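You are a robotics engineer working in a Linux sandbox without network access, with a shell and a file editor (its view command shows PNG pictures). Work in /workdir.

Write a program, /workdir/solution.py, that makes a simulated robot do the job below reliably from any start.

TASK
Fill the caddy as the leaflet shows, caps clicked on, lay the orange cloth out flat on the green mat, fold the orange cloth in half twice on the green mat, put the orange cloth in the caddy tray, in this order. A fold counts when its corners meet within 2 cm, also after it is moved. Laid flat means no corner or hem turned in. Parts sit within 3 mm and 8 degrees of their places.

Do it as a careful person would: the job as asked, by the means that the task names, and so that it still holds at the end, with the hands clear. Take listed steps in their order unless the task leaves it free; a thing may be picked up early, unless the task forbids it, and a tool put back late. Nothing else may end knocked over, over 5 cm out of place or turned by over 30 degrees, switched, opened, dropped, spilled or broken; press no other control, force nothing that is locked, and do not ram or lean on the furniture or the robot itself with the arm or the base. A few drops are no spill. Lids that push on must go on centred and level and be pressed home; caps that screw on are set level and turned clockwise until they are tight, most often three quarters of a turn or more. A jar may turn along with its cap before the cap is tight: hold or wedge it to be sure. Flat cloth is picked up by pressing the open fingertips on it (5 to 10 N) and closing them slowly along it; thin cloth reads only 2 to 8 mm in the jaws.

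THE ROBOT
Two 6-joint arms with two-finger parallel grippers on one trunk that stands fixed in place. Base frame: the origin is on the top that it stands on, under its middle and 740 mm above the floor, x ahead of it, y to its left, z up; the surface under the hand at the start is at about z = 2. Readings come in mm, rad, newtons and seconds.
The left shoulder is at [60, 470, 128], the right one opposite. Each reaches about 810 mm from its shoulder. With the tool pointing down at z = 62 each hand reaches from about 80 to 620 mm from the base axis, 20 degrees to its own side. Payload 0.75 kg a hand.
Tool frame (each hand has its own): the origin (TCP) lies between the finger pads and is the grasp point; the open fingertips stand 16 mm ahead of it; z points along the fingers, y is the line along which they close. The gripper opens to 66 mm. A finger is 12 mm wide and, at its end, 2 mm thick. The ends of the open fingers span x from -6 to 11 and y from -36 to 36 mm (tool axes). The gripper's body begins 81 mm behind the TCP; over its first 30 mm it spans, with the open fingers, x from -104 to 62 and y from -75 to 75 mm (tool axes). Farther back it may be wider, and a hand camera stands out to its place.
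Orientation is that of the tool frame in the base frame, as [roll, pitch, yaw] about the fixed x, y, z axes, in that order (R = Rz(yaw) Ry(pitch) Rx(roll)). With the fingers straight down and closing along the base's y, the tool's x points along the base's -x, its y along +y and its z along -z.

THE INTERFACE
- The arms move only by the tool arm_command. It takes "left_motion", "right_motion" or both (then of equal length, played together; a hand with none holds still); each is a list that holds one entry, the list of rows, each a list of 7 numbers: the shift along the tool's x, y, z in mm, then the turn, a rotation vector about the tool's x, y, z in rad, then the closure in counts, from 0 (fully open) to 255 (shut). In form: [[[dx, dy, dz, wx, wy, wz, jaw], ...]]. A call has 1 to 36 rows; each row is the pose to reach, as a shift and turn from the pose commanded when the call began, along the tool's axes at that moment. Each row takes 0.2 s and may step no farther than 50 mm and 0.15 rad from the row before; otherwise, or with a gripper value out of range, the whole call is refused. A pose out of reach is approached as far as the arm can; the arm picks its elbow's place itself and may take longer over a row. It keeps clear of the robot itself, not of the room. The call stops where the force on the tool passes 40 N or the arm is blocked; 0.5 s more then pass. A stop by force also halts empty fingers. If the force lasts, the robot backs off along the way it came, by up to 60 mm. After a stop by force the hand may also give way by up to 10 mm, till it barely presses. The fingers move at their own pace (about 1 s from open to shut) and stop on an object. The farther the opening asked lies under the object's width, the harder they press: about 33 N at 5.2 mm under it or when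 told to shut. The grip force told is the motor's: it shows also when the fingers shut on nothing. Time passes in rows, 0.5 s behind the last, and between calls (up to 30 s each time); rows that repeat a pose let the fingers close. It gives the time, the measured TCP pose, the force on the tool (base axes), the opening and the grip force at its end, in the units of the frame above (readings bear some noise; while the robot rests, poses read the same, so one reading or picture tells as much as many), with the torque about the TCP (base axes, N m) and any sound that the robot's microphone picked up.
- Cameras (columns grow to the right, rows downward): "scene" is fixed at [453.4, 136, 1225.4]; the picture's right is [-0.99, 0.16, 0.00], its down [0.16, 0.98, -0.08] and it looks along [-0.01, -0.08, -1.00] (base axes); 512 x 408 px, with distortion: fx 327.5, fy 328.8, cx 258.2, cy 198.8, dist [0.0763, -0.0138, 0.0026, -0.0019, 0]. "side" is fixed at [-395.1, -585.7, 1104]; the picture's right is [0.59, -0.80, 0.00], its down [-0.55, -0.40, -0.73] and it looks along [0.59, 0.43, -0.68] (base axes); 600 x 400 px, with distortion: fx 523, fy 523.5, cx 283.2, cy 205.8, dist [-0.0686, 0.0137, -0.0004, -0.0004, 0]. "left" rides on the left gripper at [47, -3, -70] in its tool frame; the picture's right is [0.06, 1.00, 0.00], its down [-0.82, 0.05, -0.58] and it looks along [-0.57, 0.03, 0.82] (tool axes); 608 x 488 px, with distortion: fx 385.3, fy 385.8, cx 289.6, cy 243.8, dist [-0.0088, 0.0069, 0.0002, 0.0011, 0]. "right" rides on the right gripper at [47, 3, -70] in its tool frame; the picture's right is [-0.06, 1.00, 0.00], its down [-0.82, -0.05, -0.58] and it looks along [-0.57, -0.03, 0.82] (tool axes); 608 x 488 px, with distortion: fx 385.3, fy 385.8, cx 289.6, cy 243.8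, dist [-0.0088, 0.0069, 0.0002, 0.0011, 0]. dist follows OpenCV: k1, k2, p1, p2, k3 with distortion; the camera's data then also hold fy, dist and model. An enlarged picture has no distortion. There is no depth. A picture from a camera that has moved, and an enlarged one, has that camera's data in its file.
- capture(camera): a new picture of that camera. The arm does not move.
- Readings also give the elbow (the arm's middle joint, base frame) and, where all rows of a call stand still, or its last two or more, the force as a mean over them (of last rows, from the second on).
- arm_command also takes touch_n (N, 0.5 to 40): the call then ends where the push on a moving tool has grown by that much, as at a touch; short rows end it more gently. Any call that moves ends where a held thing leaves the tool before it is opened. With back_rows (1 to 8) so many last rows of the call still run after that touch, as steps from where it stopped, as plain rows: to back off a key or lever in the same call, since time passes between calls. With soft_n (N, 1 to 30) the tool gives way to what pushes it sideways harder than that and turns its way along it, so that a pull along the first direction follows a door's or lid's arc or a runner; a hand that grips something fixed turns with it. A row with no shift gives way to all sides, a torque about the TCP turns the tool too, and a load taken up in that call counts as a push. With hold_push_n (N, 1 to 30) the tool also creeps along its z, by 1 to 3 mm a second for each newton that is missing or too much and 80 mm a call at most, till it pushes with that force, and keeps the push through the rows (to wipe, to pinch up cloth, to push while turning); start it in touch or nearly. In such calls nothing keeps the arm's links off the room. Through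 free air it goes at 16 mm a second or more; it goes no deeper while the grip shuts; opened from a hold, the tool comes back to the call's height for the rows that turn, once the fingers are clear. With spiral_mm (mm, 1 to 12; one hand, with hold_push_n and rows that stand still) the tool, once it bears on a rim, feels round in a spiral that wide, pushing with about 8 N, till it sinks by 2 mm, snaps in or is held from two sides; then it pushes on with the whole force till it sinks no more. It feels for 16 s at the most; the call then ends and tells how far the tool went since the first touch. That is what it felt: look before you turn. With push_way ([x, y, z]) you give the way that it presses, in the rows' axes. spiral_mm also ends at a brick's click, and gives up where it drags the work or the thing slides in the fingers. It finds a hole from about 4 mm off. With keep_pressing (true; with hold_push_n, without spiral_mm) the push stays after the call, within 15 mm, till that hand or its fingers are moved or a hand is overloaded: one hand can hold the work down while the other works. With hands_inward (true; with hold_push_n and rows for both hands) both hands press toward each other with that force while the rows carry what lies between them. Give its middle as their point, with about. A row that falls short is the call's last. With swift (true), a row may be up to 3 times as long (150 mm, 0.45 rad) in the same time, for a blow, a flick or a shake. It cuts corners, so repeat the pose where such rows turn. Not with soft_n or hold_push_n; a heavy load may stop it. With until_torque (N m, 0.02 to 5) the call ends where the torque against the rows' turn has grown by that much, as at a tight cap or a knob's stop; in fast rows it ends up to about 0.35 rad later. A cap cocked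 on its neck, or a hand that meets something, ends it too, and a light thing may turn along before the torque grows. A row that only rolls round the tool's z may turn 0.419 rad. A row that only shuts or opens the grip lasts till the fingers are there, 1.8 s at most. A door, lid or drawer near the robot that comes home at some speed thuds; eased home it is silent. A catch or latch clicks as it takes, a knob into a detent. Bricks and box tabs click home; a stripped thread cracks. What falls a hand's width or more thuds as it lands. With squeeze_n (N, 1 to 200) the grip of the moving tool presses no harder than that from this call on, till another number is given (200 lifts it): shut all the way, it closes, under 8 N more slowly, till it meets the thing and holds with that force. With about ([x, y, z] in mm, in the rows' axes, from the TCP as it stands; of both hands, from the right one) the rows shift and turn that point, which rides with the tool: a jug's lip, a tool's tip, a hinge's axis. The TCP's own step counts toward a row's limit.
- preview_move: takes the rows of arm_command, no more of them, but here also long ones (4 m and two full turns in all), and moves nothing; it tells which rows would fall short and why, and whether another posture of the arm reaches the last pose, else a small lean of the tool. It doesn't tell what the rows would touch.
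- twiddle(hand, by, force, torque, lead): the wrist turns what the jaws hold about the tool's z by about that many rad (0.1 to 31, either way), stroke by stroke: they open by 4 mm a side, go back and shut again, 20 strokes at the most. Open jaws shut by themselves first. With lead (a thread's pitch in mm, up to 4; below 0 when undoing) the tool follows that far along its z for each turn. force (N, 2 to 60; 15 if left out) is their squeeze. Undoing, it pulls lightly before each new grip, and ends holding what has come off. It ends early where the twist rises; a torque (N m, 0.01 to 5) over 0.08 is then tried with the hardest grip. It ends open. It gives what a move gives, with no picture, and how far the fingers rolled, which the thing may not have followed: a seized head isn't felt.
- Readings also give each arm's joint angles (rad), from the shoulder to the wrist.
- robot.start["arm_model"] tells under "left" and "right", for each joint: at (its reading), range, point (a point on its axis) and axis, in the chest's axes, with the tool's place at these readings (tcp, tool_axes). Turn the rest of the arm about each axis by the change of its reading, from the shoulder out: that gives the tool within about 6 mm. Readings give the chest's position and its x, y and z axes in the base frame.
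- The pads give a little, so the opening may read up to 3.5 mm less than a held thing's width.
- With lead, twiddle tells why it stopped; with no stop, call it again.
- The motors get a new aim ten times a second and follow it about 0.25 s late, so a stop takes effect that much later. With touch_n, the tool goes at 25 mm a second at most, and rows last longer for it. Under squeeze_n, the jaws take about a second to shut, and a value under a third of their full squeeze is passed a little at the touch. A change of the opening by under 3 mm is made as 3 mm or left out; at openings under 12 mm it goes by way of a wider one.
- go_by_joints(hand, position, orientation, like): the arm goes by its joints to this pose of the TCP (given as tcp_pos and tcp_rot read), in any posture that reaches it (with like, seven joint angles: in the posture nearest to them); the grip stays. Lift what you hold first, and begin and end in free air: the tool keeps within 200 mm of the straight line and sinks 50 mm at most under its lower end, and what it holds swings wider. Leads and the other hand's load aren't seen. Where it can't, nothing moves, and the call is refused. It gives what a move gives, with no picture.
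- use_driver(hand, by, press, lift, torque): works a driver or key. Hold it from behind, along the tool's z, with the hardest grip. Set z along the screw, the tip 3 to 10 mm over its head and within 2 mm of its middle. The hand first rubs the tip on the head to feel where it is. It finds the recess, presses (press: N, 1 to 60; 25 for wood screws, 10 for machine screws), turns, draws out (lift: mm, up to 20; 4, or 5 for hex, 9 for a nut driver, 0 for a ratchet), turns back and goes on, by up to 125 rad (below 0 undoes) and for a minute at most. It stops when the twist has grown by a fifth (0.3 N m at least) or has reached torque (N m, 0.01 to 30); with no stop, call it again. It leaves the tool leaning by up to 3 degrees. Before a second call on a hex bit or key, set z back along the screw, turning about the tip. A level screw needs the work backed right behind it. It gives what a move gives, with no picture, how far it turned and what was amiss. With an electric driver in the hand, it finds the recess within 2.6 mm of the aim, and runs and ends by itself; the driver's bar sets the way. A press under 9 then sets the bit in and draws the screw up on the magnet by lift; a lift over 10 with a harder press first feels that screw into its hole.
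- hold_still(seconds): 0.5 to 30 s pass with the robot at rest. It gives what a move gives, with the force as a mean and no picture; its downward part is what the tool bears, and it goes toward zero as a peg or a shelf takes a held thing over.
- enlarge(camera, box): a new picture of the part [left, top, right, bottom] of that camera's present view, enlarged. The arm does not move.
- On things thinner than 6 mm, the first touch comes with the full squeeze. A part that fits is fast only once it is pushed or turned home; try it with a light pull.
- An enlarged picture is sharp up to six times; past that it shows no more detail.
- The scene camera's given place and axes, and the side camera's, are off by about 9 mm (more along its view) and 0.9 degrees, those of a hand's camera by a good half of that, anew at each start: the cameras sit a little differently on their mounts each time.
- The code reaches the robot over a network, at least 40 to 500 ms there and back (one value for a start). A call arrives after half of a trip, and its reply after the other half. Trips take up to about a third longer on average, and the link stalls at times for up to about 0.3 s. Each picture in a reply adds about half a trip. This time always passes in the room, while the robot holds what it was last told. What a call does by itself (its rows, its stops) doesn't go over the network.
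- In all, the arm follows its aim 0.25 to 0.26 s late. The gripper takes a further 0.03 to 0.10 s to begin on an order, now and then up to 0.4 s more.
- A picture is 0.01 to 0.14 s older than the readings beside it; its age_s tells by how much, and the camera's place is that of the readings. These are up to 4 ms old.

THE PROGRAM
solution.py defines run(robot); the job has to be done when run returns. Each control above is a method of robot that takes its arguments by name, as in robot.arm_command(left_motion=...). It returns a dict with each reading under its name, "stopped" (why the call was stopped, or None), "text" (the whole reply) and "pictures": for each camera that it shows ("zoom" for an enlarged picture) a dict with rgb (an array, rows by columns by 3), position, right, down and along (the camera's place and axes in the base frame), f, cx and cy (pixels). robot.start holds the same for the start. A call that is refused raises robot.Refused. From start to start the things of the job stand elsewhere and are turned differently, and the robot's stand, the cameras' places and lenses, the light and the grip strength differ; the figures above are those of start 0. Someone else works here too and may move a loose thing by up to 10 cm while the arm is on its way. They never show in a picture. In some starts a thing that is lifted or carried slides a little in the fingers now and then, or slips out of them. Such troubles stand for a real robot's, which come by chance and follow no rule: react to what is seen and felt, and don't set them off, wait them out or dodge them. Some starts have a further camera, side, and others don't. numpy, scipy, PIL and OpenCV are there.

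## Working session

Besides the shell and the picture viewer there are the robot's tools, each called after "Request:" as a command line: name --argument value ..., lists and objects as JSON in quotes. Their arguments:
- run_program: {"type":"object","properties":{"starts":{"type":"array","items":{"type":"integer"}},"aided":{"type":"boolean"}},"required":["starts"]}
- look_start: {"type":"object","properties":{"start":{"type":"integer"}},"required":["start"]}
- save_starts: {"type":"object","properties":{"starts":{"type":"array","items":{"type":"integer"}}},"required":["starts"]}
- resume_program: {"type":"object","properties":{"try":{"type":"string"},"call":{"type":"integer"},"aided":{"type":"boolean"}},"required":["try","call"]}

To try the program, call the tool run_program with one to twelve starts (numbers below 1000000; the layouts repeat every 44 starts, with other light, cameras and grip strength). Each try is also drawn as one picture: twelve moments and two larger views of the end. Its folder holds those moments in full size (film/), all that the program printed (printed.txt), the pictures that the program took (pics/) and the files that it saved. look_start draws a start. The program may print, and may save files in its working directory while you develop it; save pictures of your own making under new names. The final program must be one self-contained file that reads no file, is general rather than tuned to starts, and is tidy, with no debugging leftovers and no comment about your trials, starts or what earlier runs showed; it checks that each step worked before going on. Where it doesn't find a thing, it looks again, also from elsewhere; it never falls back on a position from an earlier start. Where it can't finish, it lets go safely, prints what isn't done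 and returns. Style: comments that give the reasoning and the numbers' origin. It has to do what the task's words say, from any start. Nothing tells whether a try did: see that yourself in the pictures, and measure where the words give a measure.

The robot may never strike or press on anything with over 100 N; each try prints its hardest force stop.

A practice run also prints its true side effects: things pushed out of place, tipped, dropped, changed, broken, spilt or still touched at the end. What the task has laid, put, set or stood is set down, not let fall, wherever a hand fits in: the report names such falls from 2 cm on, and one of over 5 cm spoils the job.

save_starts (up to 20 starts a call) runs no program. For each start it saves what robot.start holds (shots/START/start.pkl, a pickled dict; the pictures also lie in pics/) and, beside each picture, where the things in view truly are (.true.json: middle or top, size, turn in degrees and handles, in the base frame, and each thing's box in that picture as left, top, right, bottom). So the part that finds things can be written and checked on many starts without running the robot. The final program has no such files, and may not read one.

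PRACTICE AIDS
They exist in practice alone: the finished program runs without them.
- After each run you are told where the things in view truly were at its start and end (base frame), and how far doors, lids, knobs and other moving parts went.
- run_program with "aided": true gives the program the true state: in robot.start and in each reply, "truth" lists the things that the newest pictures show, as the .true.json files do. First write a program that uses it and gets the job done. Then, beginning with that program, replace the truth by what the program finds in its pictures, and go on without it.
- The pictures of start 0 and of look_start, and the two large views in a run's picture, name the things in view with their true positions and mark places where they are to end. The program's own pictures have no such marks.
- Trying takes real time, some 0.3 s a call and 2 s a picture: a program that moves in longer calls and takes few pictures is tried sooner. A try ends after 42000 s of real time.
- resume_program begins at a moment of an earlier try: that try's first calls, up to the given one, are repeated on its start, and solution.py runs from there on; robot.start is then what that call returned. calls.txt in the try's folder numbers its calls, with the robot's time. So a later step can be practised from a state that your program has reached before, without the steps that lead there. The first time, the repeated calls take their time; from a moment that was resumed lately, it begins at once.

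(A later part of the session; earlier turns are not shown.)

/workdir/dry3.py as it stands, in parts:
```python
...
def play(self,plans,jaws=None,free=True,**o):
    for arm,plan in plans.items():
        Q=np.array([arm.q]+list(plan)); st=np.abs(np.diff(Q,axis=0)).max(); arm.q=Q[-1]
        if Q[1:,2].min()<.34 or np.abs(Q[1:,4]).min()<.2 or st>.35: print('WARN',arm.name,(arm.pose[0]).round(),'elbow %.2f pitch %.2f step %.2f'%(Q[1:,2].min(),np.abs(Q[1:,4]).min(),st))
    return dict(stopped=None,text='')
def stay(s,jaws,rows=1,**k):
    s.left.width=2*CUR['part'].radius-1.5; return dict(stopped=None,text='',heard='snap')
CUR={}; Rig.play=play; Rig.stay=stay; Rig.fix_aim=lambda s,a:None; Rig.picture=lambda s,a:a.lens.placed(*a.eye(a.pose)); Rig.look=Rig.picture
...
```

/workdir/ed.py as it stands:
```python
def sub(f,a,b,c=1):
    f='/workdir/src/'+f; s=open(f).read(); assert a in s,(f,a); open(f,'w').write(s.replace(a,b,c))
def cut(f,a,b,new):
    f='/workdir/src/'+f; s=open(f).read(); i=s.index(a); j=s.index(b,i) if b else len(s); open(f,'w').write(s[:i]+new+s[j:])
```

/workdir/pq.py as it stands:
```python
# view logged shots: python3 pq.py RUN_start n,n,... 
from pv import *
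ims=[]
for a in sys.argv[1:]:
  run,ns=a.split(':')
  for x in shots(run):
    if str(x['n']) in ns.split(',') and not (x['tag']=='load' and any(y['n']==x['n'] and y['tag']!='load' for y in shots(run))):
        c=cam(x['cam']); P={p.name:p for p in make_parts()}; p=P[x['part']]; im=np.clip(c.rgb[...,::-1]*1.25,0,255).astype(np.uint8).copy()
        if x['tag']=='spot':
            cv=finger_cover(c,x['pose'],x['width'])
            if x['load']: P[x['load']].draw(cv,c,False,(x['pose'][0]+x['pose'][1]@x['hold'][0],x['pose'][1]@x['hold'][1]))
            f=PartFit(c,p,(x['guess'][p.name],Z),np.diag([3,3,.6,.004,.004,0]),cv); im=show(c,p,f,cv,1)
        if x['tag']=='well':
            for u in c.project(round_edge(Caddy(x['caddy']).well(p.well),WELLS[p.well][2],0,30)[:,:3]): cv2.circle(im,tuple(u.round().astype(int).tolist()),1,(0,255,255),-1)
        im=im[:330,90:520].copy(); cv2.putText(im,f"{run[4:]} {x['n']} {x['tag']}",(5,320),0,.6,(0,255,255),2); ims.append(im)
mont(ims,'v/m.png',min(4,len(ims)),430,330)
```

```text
WARN left [295. 755. 254.] elbow 1.41 pitch 1.70 step 1.20
WARN left [434. 348.  81.] elbow 2.05 pitch 0.67 step 1.18
WARN left [295. 755. 254.] elbow 1.41 pitch 1.70 step 1.19
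WARN left [433. 347.  81.] elbow 2.06 pitch 0.67 step 1.19
WARN left [295. 755. 254.] elbow 1.41 pitch 1.70 step 1.20
WARN left [434. 347.  81.] elbow 2.05 pitch 0.67 step 1.19
WARN left [295. 755. 254.] elbow 1.41 pitch 1.70 step 1.20
WARN left [433. 349.  81.] elbow 2.06 pitch 0.67 step 1.18
WARN left [295. 755. 254.] elbow 1.41 pitch 1.70 step 1.19
WARN left [295. 755. 254.] elbow 1.41 pitch 1.70 step 1.20
WARN left [433. 348.  81.] elbow 2.06 pitch 0.67 step 1.19
WARN left [295. 755. 254.] elbow 1.41 pitch 1.70 step 1.20
WARN left [434. 348.  81.] elbow 2.05 pitch 0.67 step 1.19
WARN left [295. 755. 254.] elbow 1.41 pitch 1.70 step 1.20
WARN left [433. 348.  81.] elbow 2.06 pitch 0.67 step 1.19
WARN left [295. 755. 254.] elbow 1.41 pitch 1.70 step 1.20
WARN left [434. 349.  81.] elbow 2.06 pitch 0.67 step 1.18
WARN left [295. 755. 254.] elbow 1.41 pitch 1.70 step 1.19
WARN left [433. 347.  81.] elbow 2.06 pitch 0.67 step 1.19
WARN left [295. 755. 254.] elbow 1.41 pitch 1.70 step 1.20
WARN left [435. 347.  81.] elbow 2.05 pitch 0.67 step 1.19
WARN left [295. 755. 254.] elbow 1.41 pitch 1.70 step 1.20
WARN left [432. 348.  81.] elbow 2.06 pitch 0.67 step 1.19
WARN left [295. 755. 254.] elbow 1.41 pitch 1.70 step 1.20
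WARN left [434. 348.  81.] elbow 2.05 pitch 0.67 step 1.18
WARN left [295. 755. 254.] elbow 1.41 pitch 1.70 step 1.19
WARN left [433. 347.  81.] elbow 2.06 pitch 0.67 step 1.19
WARN left [295. 755. 254.] elbow 1.41 pitch 1.70 step 1.20
WARN left [434. 347.  81.] elbow 2.05 pitch 0.67 step 1.19
< truncated lines 254-2828 >
... pitch 1.50 step 1.11
WARN left [435. 347.  79.] elbow 1.76 pitch 1.13 step 1.10
WARN left [315. 732. 197.] elbow 1.61 pitch 1.50 step 1.11
WARN left [436. 348.  80.] elbow 1.75 pitch 1.13 step 1.10
WARN left [315. 732. 197.] elbow 1.61 pitch 1.50 step 1.11
WARN left [436. 346.  79.] elbow 1.75 pitch 1.13 step 1.11
WARN left [315. 732. 197.] elbow 1.61 pitch 1.50 step 1.12
WARN left [437. 347.  79.] elbow 1.75 pitch 1.13 step 1.10
WARN left [315. 732. 197.] elbow 1.61 pitch 1.50 step 1.11
WARN left [435. 348.  80.] elbow 1.76 pitch 1.13 step 1.10
WARN left [315. 732. 197.] elbow 1.61 pitch 1.50 step 1.11
WARN left [437. 348.  79.] elbow 1.75 pitch 1.13 step 1.10
WARN left [315. 732. 197.] elbow 1.61 pitch 1.50 step 1.11
WARN left [435. 347.  79.] elbow 1.76 pitch 1.13 step 1.11
WARN left [315. 732. 197.] elbow 1.61 pitch 1.50 step 1.12
WARN left [436. 346.  79.] elbow 1.75 pitch 1.13 step 1.11
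WARN left [315. 732. 197.] elbow 1.61 pitch 1.50 step 1.12
WARN left [435. 348.  80.] elbow 1.76 pitch 1.13 step 1.10
WARN left [315. 732. 197.] elbow 1.61 pitch 1.50 step 1.11
WARN left [315. 732. 197.] elbow 1.61 pitch 1.50 step 1.11
WARN left [436. 347.  80.] elbow 1.75 pitch 1.13 step 1.10
WARN left [315. 732. 197.] elbow 1.61 pitch 1.50 step 1.11
WARN left [437. 347.  79.] elbow 1.75 pitch 1.13 step 1.10
WARN left [315. 732. 197.] elbow 1.61 pitch 1.50 step 1.11
WARN left [435. 347.  79.] elbow 1.76 pitch 1.13 step 1.10
WARN left [315. 732. 197.] elbow 1.61 pitch 1.50 step 1.11
WARN left [436. 348.  80.] elbow 1.75 pitch 1.13 step 1.10
WARN left [315. 732. 197.] elbow 1.61 pitch 1.50 step 1.11
WARN left [436. 346.  79.] elbow 1.75 pitch 1.13 step 1.11
WARN left [315. 732. 197.] elbow 1.61 pitch 1.50 step 1.12
WARN left [437. 347.  79.] elbow 1.75 pitch 1.13 step 1.10
WARN left [315. 732. 197.] elbow 1.61 pitch 1.50 step 1.11
WARN left [435. 348.  80.] elbow 1.76 pitch 1.13 step 1.10
WARN left [315. 732. 197.] elbow 1.61 pitch 1.50 step 1.11
WARN left [437. 348.  79.] elbow 1.75 pitch 1.13 step 1.10
WARN left [315. 732. 197.] elbow 1.61 pitch 1.50 step 1.11
WARN left [435. 347.  79.] elbow 1.76 pitch 1.13 step 1.11
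WARN left [315. 732. 197.] elbow 1.61 pitch 1.50 step 1.12
WARN left [436. 346.  79.] elbow 1.75 pitch 1.13 step 1.11
WARN left [315. 732. 197.] elbow 1.61 pitch 1.50 step 1.12
WARN left [435. 348.  80.] elbow 1.76 pitch 1.13 step 1.10
WARN left [315. 732. 197.] elbow 1.61 pitch 1.50 step 1.11
setback spray the spray does not go into its place
WARN left [301. 748. 230.] elbow 1.50 pitch 1.62 step 1.17
WARN left [434. 348.  81.] elbow 1.97 pitch 0.81 step 1.16
WARN left [301. 748. 230.] elbow 1.50 pitch 1.62 step 1.17
WARN left [435. 347.  81.] elbow 1.97 pitch 0.81 step 1.16
WARN left [301. 748. 230.] elbow 1.50 pitch 1.62 step 1.17
WARN left [433. 348.  81.] elbow 1.97 pitch 0.80 step 1.16
WARN left [301. 748. 230.] elbow 1.50 pitch 1.62 step 1.17
WARN left [434. 348.  81.] elbow 1.97 pitch 0.81 step 1.16
WARN left [301. 748. 230.] elbow 1.50 pitch 1.62 step 1.17
WARN left [434. 347.  81.] elbow 1.97 pitch 0.81 step 1.16
WARN left [301. 748. 230.] elbow 1.50 pitch 1.62 step 1.18
WARN left [435. 347.  81.] elbow 1.97 pitch 0.81 step 1.16
WARN left [301. 748. 230.] elbow 1.50 pitch 1.62 step 1.17
WARN left [433. 348.  81.] elbow 1.98 pitch 0.80 step 1.16
WARN left [301. 748. 230.] elbow 1.50 pitch 1.62 step 1.17
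WARN left [435. 348.  81.] elbow 1.97 pitch 0.81 step 1.16
WARN left [301. 748. 230.] elbow 1.50 pitch 1.62 step 1.17
WARN left [433. 347.  81.] elbow 1.97 pitch 0.80 step 1.16
WARN left [301. 748. 230.] elbow 1.50 pitch 1.62 step 1.18
WARN left [435. 347.  81.] elbow 1.97 pitch 0.81 step 1.16
WARN left [301. 748. 230.] elbow 1.50 pitch 1.62 step 1.18
WARN left [434. 349.  81.] elbow 1.97 pitch 0.80 step 1.16
WARN left [301. 748. 230.] elbow 1.50 pitch 1.62 step 1.17
WARN left [301. 748. 230.] elbow 1.50 pitch 1.62 step 1.17
WARN left [434. 348.  81.] elbow 1.97 pitch 0.81 step 1.16
WARN left [301. 748. 230.] elbow 1.50 pitch 1.62 step 1.17
WARN left [435. 347.  81.] elbow 1.97 pitch 0.81 step 1.16
WARN left [301. 748. 230.] elbow 1.50 pitch 1.62 step 1.17
WARN left [433. 348.  81.] elbow 1.97 pitch 0.80 step 1.16
WARN left [301. 748. 230.] elbow 1.50 pitch 1.62 step 1.17
WARN left [434. 348.  81.] elbow 1.97 pitch 0.81 step 1.16
WARN left [301. 748. 230.] elbow 1.50 pitch 1.62 step 1.17
WARN left [434. 347.  81.] elbow 1.97 pitch 0.81 step 1.16
WARN left [301. 748. 230.] elbow 1.50 pitch 1.62 step 1.18
WARN left [435. 347.  81.] elbow 1.97 pitch 0.81 step 1.16
WARN left [301. 748. 230.] elbow 1.50 pitch 1.62 step 1.17
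WARN left [433. 348.  81.] elbow 1.98 pitch 0.80 step 1.16
WARN left [301. 748. 230.] elbow 1.50 pitch 1.62 step 1.17
WARN left [435. 348.  81.] elbow 1.97 pitch 0.81 step 1.16
WARN left [301. 748. 230.] elbow 1.50 pitch 1.62 step 1.17
WARN left [433. 347.  81.] elbow 1.97 pitch 0.80 step 1.16
WARN left [301. 748. 230.] elbow 1.50 pitch 1.62 step 1.18
WARN left [435. 347.  81.] elbow 1.97 pitch 0.81 step 1.16
WARN left [301. 748. 230.] elbow 1.50 pitch 1.62 step 1.18
WARN left [434. 349.  81.] elbow 1.97 pitch 0.80 step 1.16
WARN left [301. 748. 230.] elbow 1.50 pitch 1.62 step 1.17
WARN left [301. 748. 230.] elbow 1.50 pitch 1.62 step 1.17
WARN left [434. 348.  81.] elbow 1.97 pitch 0.81 step 1.16
WARN left [301. 748. 230.] elbow 1.50 pitch 1.62 step 1.17
WARN left [435. 347.  81.] elbow 1.97 pitch 0.81 step 1.16
WARN left [301. 748. 230.] elbow 1.50 pitch 1.62 step 1.17
WARN left [433. 348.  81.] elbow 1.97 pitch 0.80 step 1.16
WARN left [301. 748. 230.] elbow 1.50 pitch 1.62 step 1.17
WARN left [434. 348.  81.] elbow 1.97 pitch 0.81 step 1.16
WARN left [301. 748. 230.] elbow 1.50 pitch 1.62 step 1.17
WARN left [434. 347.  81.] elbow 1.97 pitch 0.81 step 1.16
WARN left [301. 748. 230.] elbow 1.50 pitch 1.62 step 1.18
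WARN left [435. 347.  81.] elbow 1.97 pitch 0.81 step 1.16
WARN left [301. 748. 230.] elbow 1.50 pitch 1.62 step 1.17
WARN left [433. 348.  81.] elbow 1.98 pitch 0.80 step 1.16
WARN left [301. 748. 230.] elbow 1.50 pitch 1.62 step 1.17
WARN left [435. 348.  81.] elbow 1.97 pitch 0.81 step 1.16
WARN left [301. 748. 230.] elbow 1.50 pitch 1.62 step 1.17
WARN left [433. 347.  81.] elbow 1.97 pitch 0.80 step 1.16
WARN left [301. 748. 230.] elbow 1.50 pitch 1.62 step 1.18
WARN left [435. 347.  81.] elbow 1.97 pitch 0.81 step 1.16
WARN left [301. 748. 230.] elbow 1.50 pitch 1.62 step 1.18
WARN left [434. 349.  81.] elbow 1.97 pitch 0.80 step 1.16
WARN left [301. 748. 230.] elbow 1.50 pitch 1.62 step 1.17
setback spray the spray does not go into its place
WARN left [299. 748. 222.] elbow 1.53 pitch 1.58 step 1.18
WARN left [436. 347.  80.] elbow 1.76 pitch 1.13 step 1.17
WARN left [299. 748. 222.] elbow 1.53 pitch 1.58 step 1.18
WARN left [437. 347.  79.] elbow 1.75 pitch 1.13 step 1.17
WARN left [299. 748. 222.] elbow 1.53 pitch 1.58 step 1.18
WARN left [435. 347.  79.] elbow 1.76 pitch 1.13 step 1.17
WARN left [299. 748. 222.] elbow 1.53 pitch 1.58 step 1.18
WARN left [436. 348.  80.] elbow 1.76 pitch 1.13 step 1.16
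WARN left [299. 748. 222.] elbow 1.53 pitch 1.58 step 1.17
WARN left [436. 346.  80.] elbow 1.76 pitch 1.13 step 1.17
WARN left [299. 748. 222.] elbow 1.53 pitch 1.58 step 1.18
WARN left [437. 347.  80.] elbow 1.75 pitch 1.13 step 1.17
WARN left [299. 748. 222.] elbow 1.53 pitch 1.58 step 1.18
WARN left [435. 348.  79.] elbow 1.76 pitch 1.13 step 1.17
WARN left [299. 748. 222.] elbow 1.53 pitch 1.58 step 1.18
WARN left [437. 348.  79.] elbow 1.75 pitch 1.13 step 1.16
WARN left [299. 748. 222.] elbow 1.53 pitch 1.58 step 1.17
WARN left [435. 347.  79.] elbow 1.76 pitch 1.13 step 1.17
WARN left [299. 748. 222.] elbow 1.53 pitch 1.58 step 1.18
WARN left [436. 346.  79.] elbow 1.75 pitch 1.13 step 1.17
WARN left [299. 748. 222.] elbow 1.53 pitch 1.58 step 1.18
WARN left [435. 348.  80.] elbow 1.76 pitch 1.13 step 1.16
WARN left [299. 748. 222.] elbow 1.53 pitch 1.58 step 1.17
WARN left [299. 748. 222.] elbow 1.53 pitch 1.58 step 1.18
WARN left [436. 347.  80.] elbow 1.76 pitch 1.13 step 1.17
WARN left [299. 748. 222.] elbow 1.53 pitch 1.58 step 1.18
WARN left [437. 347.  79.] elbow 1.75 pitch 1.13 step 1.17
WARN left [299. 748. 222.] elbow 1.53 pitch 1.58 step 1.18
WARN left [435. 347.  79.] elbow 1.76 pitch 1.13 step 1.17
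WARN left [299. 748. 222.] elbow 1.53 pitch 1.58 step 1.18
WARN left [436. 348.  80.] elbow 1.76 pitch 1.13 step 1.16
WARN left [299. 748. 222.] elbow 1.53 pitch 1.58 step 1.17
WARN left [436. 346.  80.] elbow 1.76 pitch 1.13 step 1.17
WARN left [299. 748. 222.] elbow 1.53 pitch 1.58 step 1.18
WARN left [437. 347.  80.] elbow 1.75 pitch 1.13 step 1.17
WARN left [299. 748. 222.] elbow 1.53 pitch 1.58 step 1.18
WARN left [435. 348.  79.] elbow 1.76 pitch 1.13 step 1.17
WARN left [299. 748. 222.] elbow 1.53 pitch 1.58 step 1.18
WARN left [437. 348.  79.] elbow 1.75 pitch 1.13 step 1.16
WARN left [299. 748. 222.] elbow 1.53 pitch 1.58 step 1.17
WARN left [435. 347.  79.] elbow 1.76 pitch 1.13 step 1.17
WARN left [299. 748. 222.] elbow 1.53 pitch 1.58 step 1.18
WARN left [436. 346.  79.] elbow 1.75 pitch 1.13 step 1.17
WARN left [299. 748. 222.] elbow 1.53 pitch 1.58 step 1.18
WARN left [435. 348.  80.] elbow 1.76 pitch 1.13 step 1.16
WARN left [299. 748. 222.] elbow 1.53 pitch 1.58 step 1.17
WARN left [299. 748. 222.] elbow 1.53 pitch 1.58 step 1.18
WARN left [436. 347.  80.] elbow 1.76 pitch 1.13 step 1.17
WARN left [299. 748. 222.] elbow 1.53 pitch 1.58 step 1.18
WARN left [437. 347.  79.] elbow 1.75 pitch 1.13 step 1.17
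WARN left [299. 748. 222.] elbow 1.53 pitch 1.58 step 1.18
WARN left [435. 347.  79.] elbow 1.76 pitch 1.13 step 1.17
WARN left [299. 748. 222.] elbow 1.53 pitch 1.58 step 1.18
WARN left [436. 348.  80.] elbow 1.76 pitch 1.13 step 1.16
WARN left [299. 748. 222.] elbow 1.53 pitch 1.58 step 1.17
WARN left [436. 346.  80.] elbow 1.76 pitch 1.13 step 1.17
WARN left [299. 748. 222.] elbow 1.53 pitch 1.58 step 1.18
WARN left [437. 347.  80.] elbow 1.75 pitch 1.13 step 1.17
WARN left [299. 748. 222.] elbow 1.53 pitch 1.58 step 1.18
WARN left [435. 348.  79.] elbow 1.76 pitch 1.13 step 1.17
WARN left [299. 748. 222.] elbow 1.53 pitch 1.58 step 1.18
WARN left [437. 348.  79.] elbow 1.75 pitch 1.13 step 1.16
WARN left [299. 748. 222.] elbow 1.53 pitch 1.58 step 1.17
WARN left [435. 347.  79.] elbow 1.76 pitch 1.13 step 1.17
WARN left [299. 748. 222.] elbow 1.53 pitch 1.58 step 1.18
WARN left [436. 346.  79.] elbow 1.75 pitch 1.13 step 1.17
WARN left [299. 748. 222.] elbow 1.53 pitch 1.58 step 1.18
WARN left [435. 348.  80.] elbow 1.76 pitch 1.13 step 1.16
WARN left [299. 748. 222.] elbow 1.53 pitch 1.58 step 1.17
setback spray the spray does not go into its place
WARN left [300. 748. 239.] elbow 1.47 pitch 1.64 step 1.18
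WARN left [436. 347.  79.] elbow 1.75 pitch 1.13 step 1.16
WARN left [300. 748. 239.] elbow 1.47 pitch 1.64 step 1.18
WARN left [437. 347.  79.] elbow 1.75 pitch 1.13 step 1.16
WARN left [300. 748. 239.] elbow 1.47 pitch 1.64 step 1.18
WARN left [435. 347.  79.] elbow 1.76 pitch 1.13 step 1.16
WARN left [300. 748. 239.] elbow 1.47 pitch 1.64 step 1.18
WARN left [436. 348.  79.] elbow 1.75 pitch 1.13 step 1.16
WARN left [300. 748. 239.] elbow 1.47 pitch 1.64 step 1.17
WARN left [436. 346.  80.] elbow 1.75 pitch 1.13 step 1.17
WARN left [300. 748. 239.] elbow 1.47 pitch 1.64 step 1.18
WARN left [437. 347.  79.] elbow 1.75 pitch 1.13 step 1.16
WARN left [300. 748. 239.] elbow 1.47 pitch 1.64 step 1.18
WARN left [435. 348.  80.] elbow 1.76 pitch 1.13 step 1.16
WARN left [300. 748. 239.] elbow 1.47 pitch 1.64 step 1.18
WARN left [437. 348.  79.] elbow 1.75 pitch 1.13 step 1.16
WARN left [300. 748. 239.] elbow 1.47 pitch 1.64 step 1.17
WARN left [435. 347.  79.] elbow 1.76 pitch 1.13 step 1.17
WARN left [300. 748. 239.] elbow 1.47 pitch 1.64 step 1.18
WARN left [436. 346.  79.] elbow 1.75 pitch 1.13 step 1.17
WARN left [300. 748. 239.] elbow 1.47 pitch 1.64 step 1.18
WARN left [435. 348.  80.] elbow 1.76 pitch 1.13 step 1.16
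WARN left [300. 748. 239.] elbow 1.47 pitch 1.64 step 1.17
WARN left [300. 748. 239.] elbow 1.47 pitch 1.64 step 1.18
WARN left [436. 347.  79.] elbow 1.75 pitch 1.13 step 1.16
WARN left [300. 748. 239.] elbow 1.47 pitch 1.64 step 1.18
WARN left [437. 347.  79.] elbow 1.75 pitch 1.13 step 1.16
WARN left [300. 748. 239.] elbow 1.47 pitch 1.64 step 1.18
WARN left [435. 347.  79.] elbow 1.76 pitch 1.13 step 1.16
WARN left [300. 748. 239.] elbow 1.47 pitch 1.64 step 1.18
WARN left [436. 348.  79.] elbow 1.75 pitch 1.13 step 1.16
WARN left [300. 748. 239.] elbow 1.47 pitch 1.64 step 1.17
WARN left [436. 346.  80.] elbow 1.75 pitch 1.13 step 1.17
WARN left [300. 748. 239.] elbow 1.47 pitch 1.64 step 1.18
WARN left [437. 347.  79.] elbow 1.75 pitch 1.13 step 1.16
WARN left [300. 748. 239.] elbow 1.47 pitch 1.64 step 1.18
WARN left [435. 348.  80.] elbow 1.76 pitch 1.13 step 1.16
WARN left [300. 748. 239.] elbow 1.47 pitch 1.64 step 1.18
WARN left [437. 348.  79.] elbow 1.75 pitch 1.13 step 1.16
WARN left [300. 748. 239.] elbow 1.47 pitch 1.64 step 1.17
WARN left [435. 347.  79.] elbow 1.76 pitch 1.13 step 1.17
WARN left [300. 748. 239.] elbow 1.47 pitch 1.64 step 1.18
WARN left [436. 346.  79.] elbow 1.75 pitch 1.13 step 1.17
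WARN left [300. 748. 239.] elbow 1.47 pitch 1.64 step 1.18
WARN left [435. 348.  80.] elbow 1.76 pitch 1.13 step 1.16
WARN left [300. 748. 239.] elbow 1.47 pitch 1.64 step 1.17
WARN left [300. 748. 239.] elbow 1.47 pitch 1.64 step 1.18
WARN left [436. 347.  79.] elbow 1.75 pitch 1.13 step 1.16
WARN left [300. 748. 239.] elbow 1.47 pitch 1.64 step 1.18
WARN left [437. 347.  79.] elbow 1.75 pitch 1.13 step 1.16
WARN left [300. 748. 239.] elbow 1.47 pitch 1.64 step 1.18
WARN left [435. 347.  79.] elbow 1.76 pitch 1.13 step 1.16
WARN left [300. 748. 239.] elbow 1.47 pitch 1.64 step 1.18
WARN left [436. 348.  79.] elbow 1.75 pitch 1.13 step 1.16
WARN left [300. 748. 239.] elbow 1.47 pitch 1.64 step 1.17
WARN left [436. 346.  80.] elbow 1.75 pitch 1.13 step 1.17
WARN left [300. 748. 239.] elbow 1.47 pitch 1.64 step 1.18
WARN left [437. 347.  79.] elbow 1.75 pitch 1.13 step 1.16
WARN left [300. 748. 239.] elbow 1.47 pitch 1.64 step 1.18
WARN left [435. 348.  80.] elbow 1.76 pitch 1.13 step 1.16
WARN left [300. 748. 239.] elbow 1.47 pitch 1.64 step 1.18
WARN left [437. 348.  79.] elbow 1.75 pitch 1.13 step 1.16
WARN left [300. 748. 239.] elbow 1.47 pitch 1.64 step 1.17
WARN left [435. 347.  79.] elbow 1.76 pitch 1.13 step 1.17
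WARN left [300. 748. 239.] elbow 1.47 pitch 1.64 step 1.18
WARN left [436. 346.  79.] elbow 1.75 pitch 1.13 step 1.17
WARN left [300. 748. 239.] elbow 1.47 pitch 1.64 step 1.18
WARN left [435. 348.  80.] elbow 1.76 pitch 1.13 step 1.16
WARN left [300. 748. 239.] elbow 1.47 pitch 1.64 step 1.17
setback spray the spray does not go into its place

43 spr.0/40>.0/20>.0/20>.0/20 1sTraceback (most recent call last):
  File "/workdir/ps.py", line 9, in <module>
    DEBUG.clear(); f=find_standing(p,V,feet); tr=X_[-1]['truth'][p.name][0]
    ^^^^^
NameError: name 'DEBUG' is not defined
```

```bash
cd /workdir; sed -i 's/arm.q=Q\[-1\]$/arm.q=arm.goal=Q[-1]/' dry3.py; sed -i "s/    s.left.width=2\*CUR/    s.heard.append('snap' if 'hold_push_n' in k else ''); s.left.width=2*CUR/" dry3.py; python3 dry3.py all q > /tmp/d3.txt 2>&1; grep -E "WARN|setback|Trouble|Error|/[0-4][ >]" /tmp/d3.txt | cut -c1-170 | head -12; tail -n 2 /tmp/d3.txt
```

```text
26 spr.3/11>.3/20 put.9/4 put.0/39>.0/8 swa.6/69 swa.1/49>.1/20 tea.0/10>.0/35 pur.0/30>.0/14 bla.2/11>.2/49 bru.1/46>.1/11 2s
42 spr.0/31>.0/20 put.3/44>.3/8 swa.0/35>.0/20 tea.0/12>.0/34 pur.0/47>.0/12 bla.6/22 bla.0/33>.0/49 bru.0/33>.0/13 2s
43 spr.0/40>.0/20 put.2/20>.2/8 swa.2/47>.2/20 tea.0/30>.0/34 pur.5/9 pur.0/30>.0/12 bla.2/14>.2/49 bru.4/18>.4/10 2s
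```

```bash
cd /workdir; ls | head -80; wc -l src/*.py solution.py
```

```text
an1.py
base.py
cal.pkl
cal2.pkl
cl.py
col.py
dry.py
dry2.py
dry3.py
e1.py
e2.py
e3.py
ed.py
fit0.py
fit1.py
fit2.py
fit3.py
fit4.py
fit5.py
fit6.py
last.sh
lay.py
mk.sh
mont.py
off.py
pics
plan.py
pq.py
pr2.py
prof.py
ps.py
ps2.py
pv.py
pw.py
reach.py
runs
shots
smoke.py
solution.py
src
start0
summ.py
t1.py
t2.py
t3.py
t4.py
t5.py
t6.py
t7.py
t8.py
tips.py
v
x1.py
x10.py
x11.py
x12.py
x13.py
x14.py
x15.py
x16.py
x17.py
x18.py
x19.py
x2.py
x20.py
x21.py
x3.py
x4.py
x5.py
x5lib.py
x6.py
x7.py
x8.py
x9.py
   299 src/a_core.py
   334 src/b_sight.py
   268 src/c_rig.py
   302 src/d_parts.py
    76 src/dev.py
    20 src/devc.py
   397 src/e_caddy.py
   258 src/f_cloth.py
  1960 solution.py
  3914 total
```

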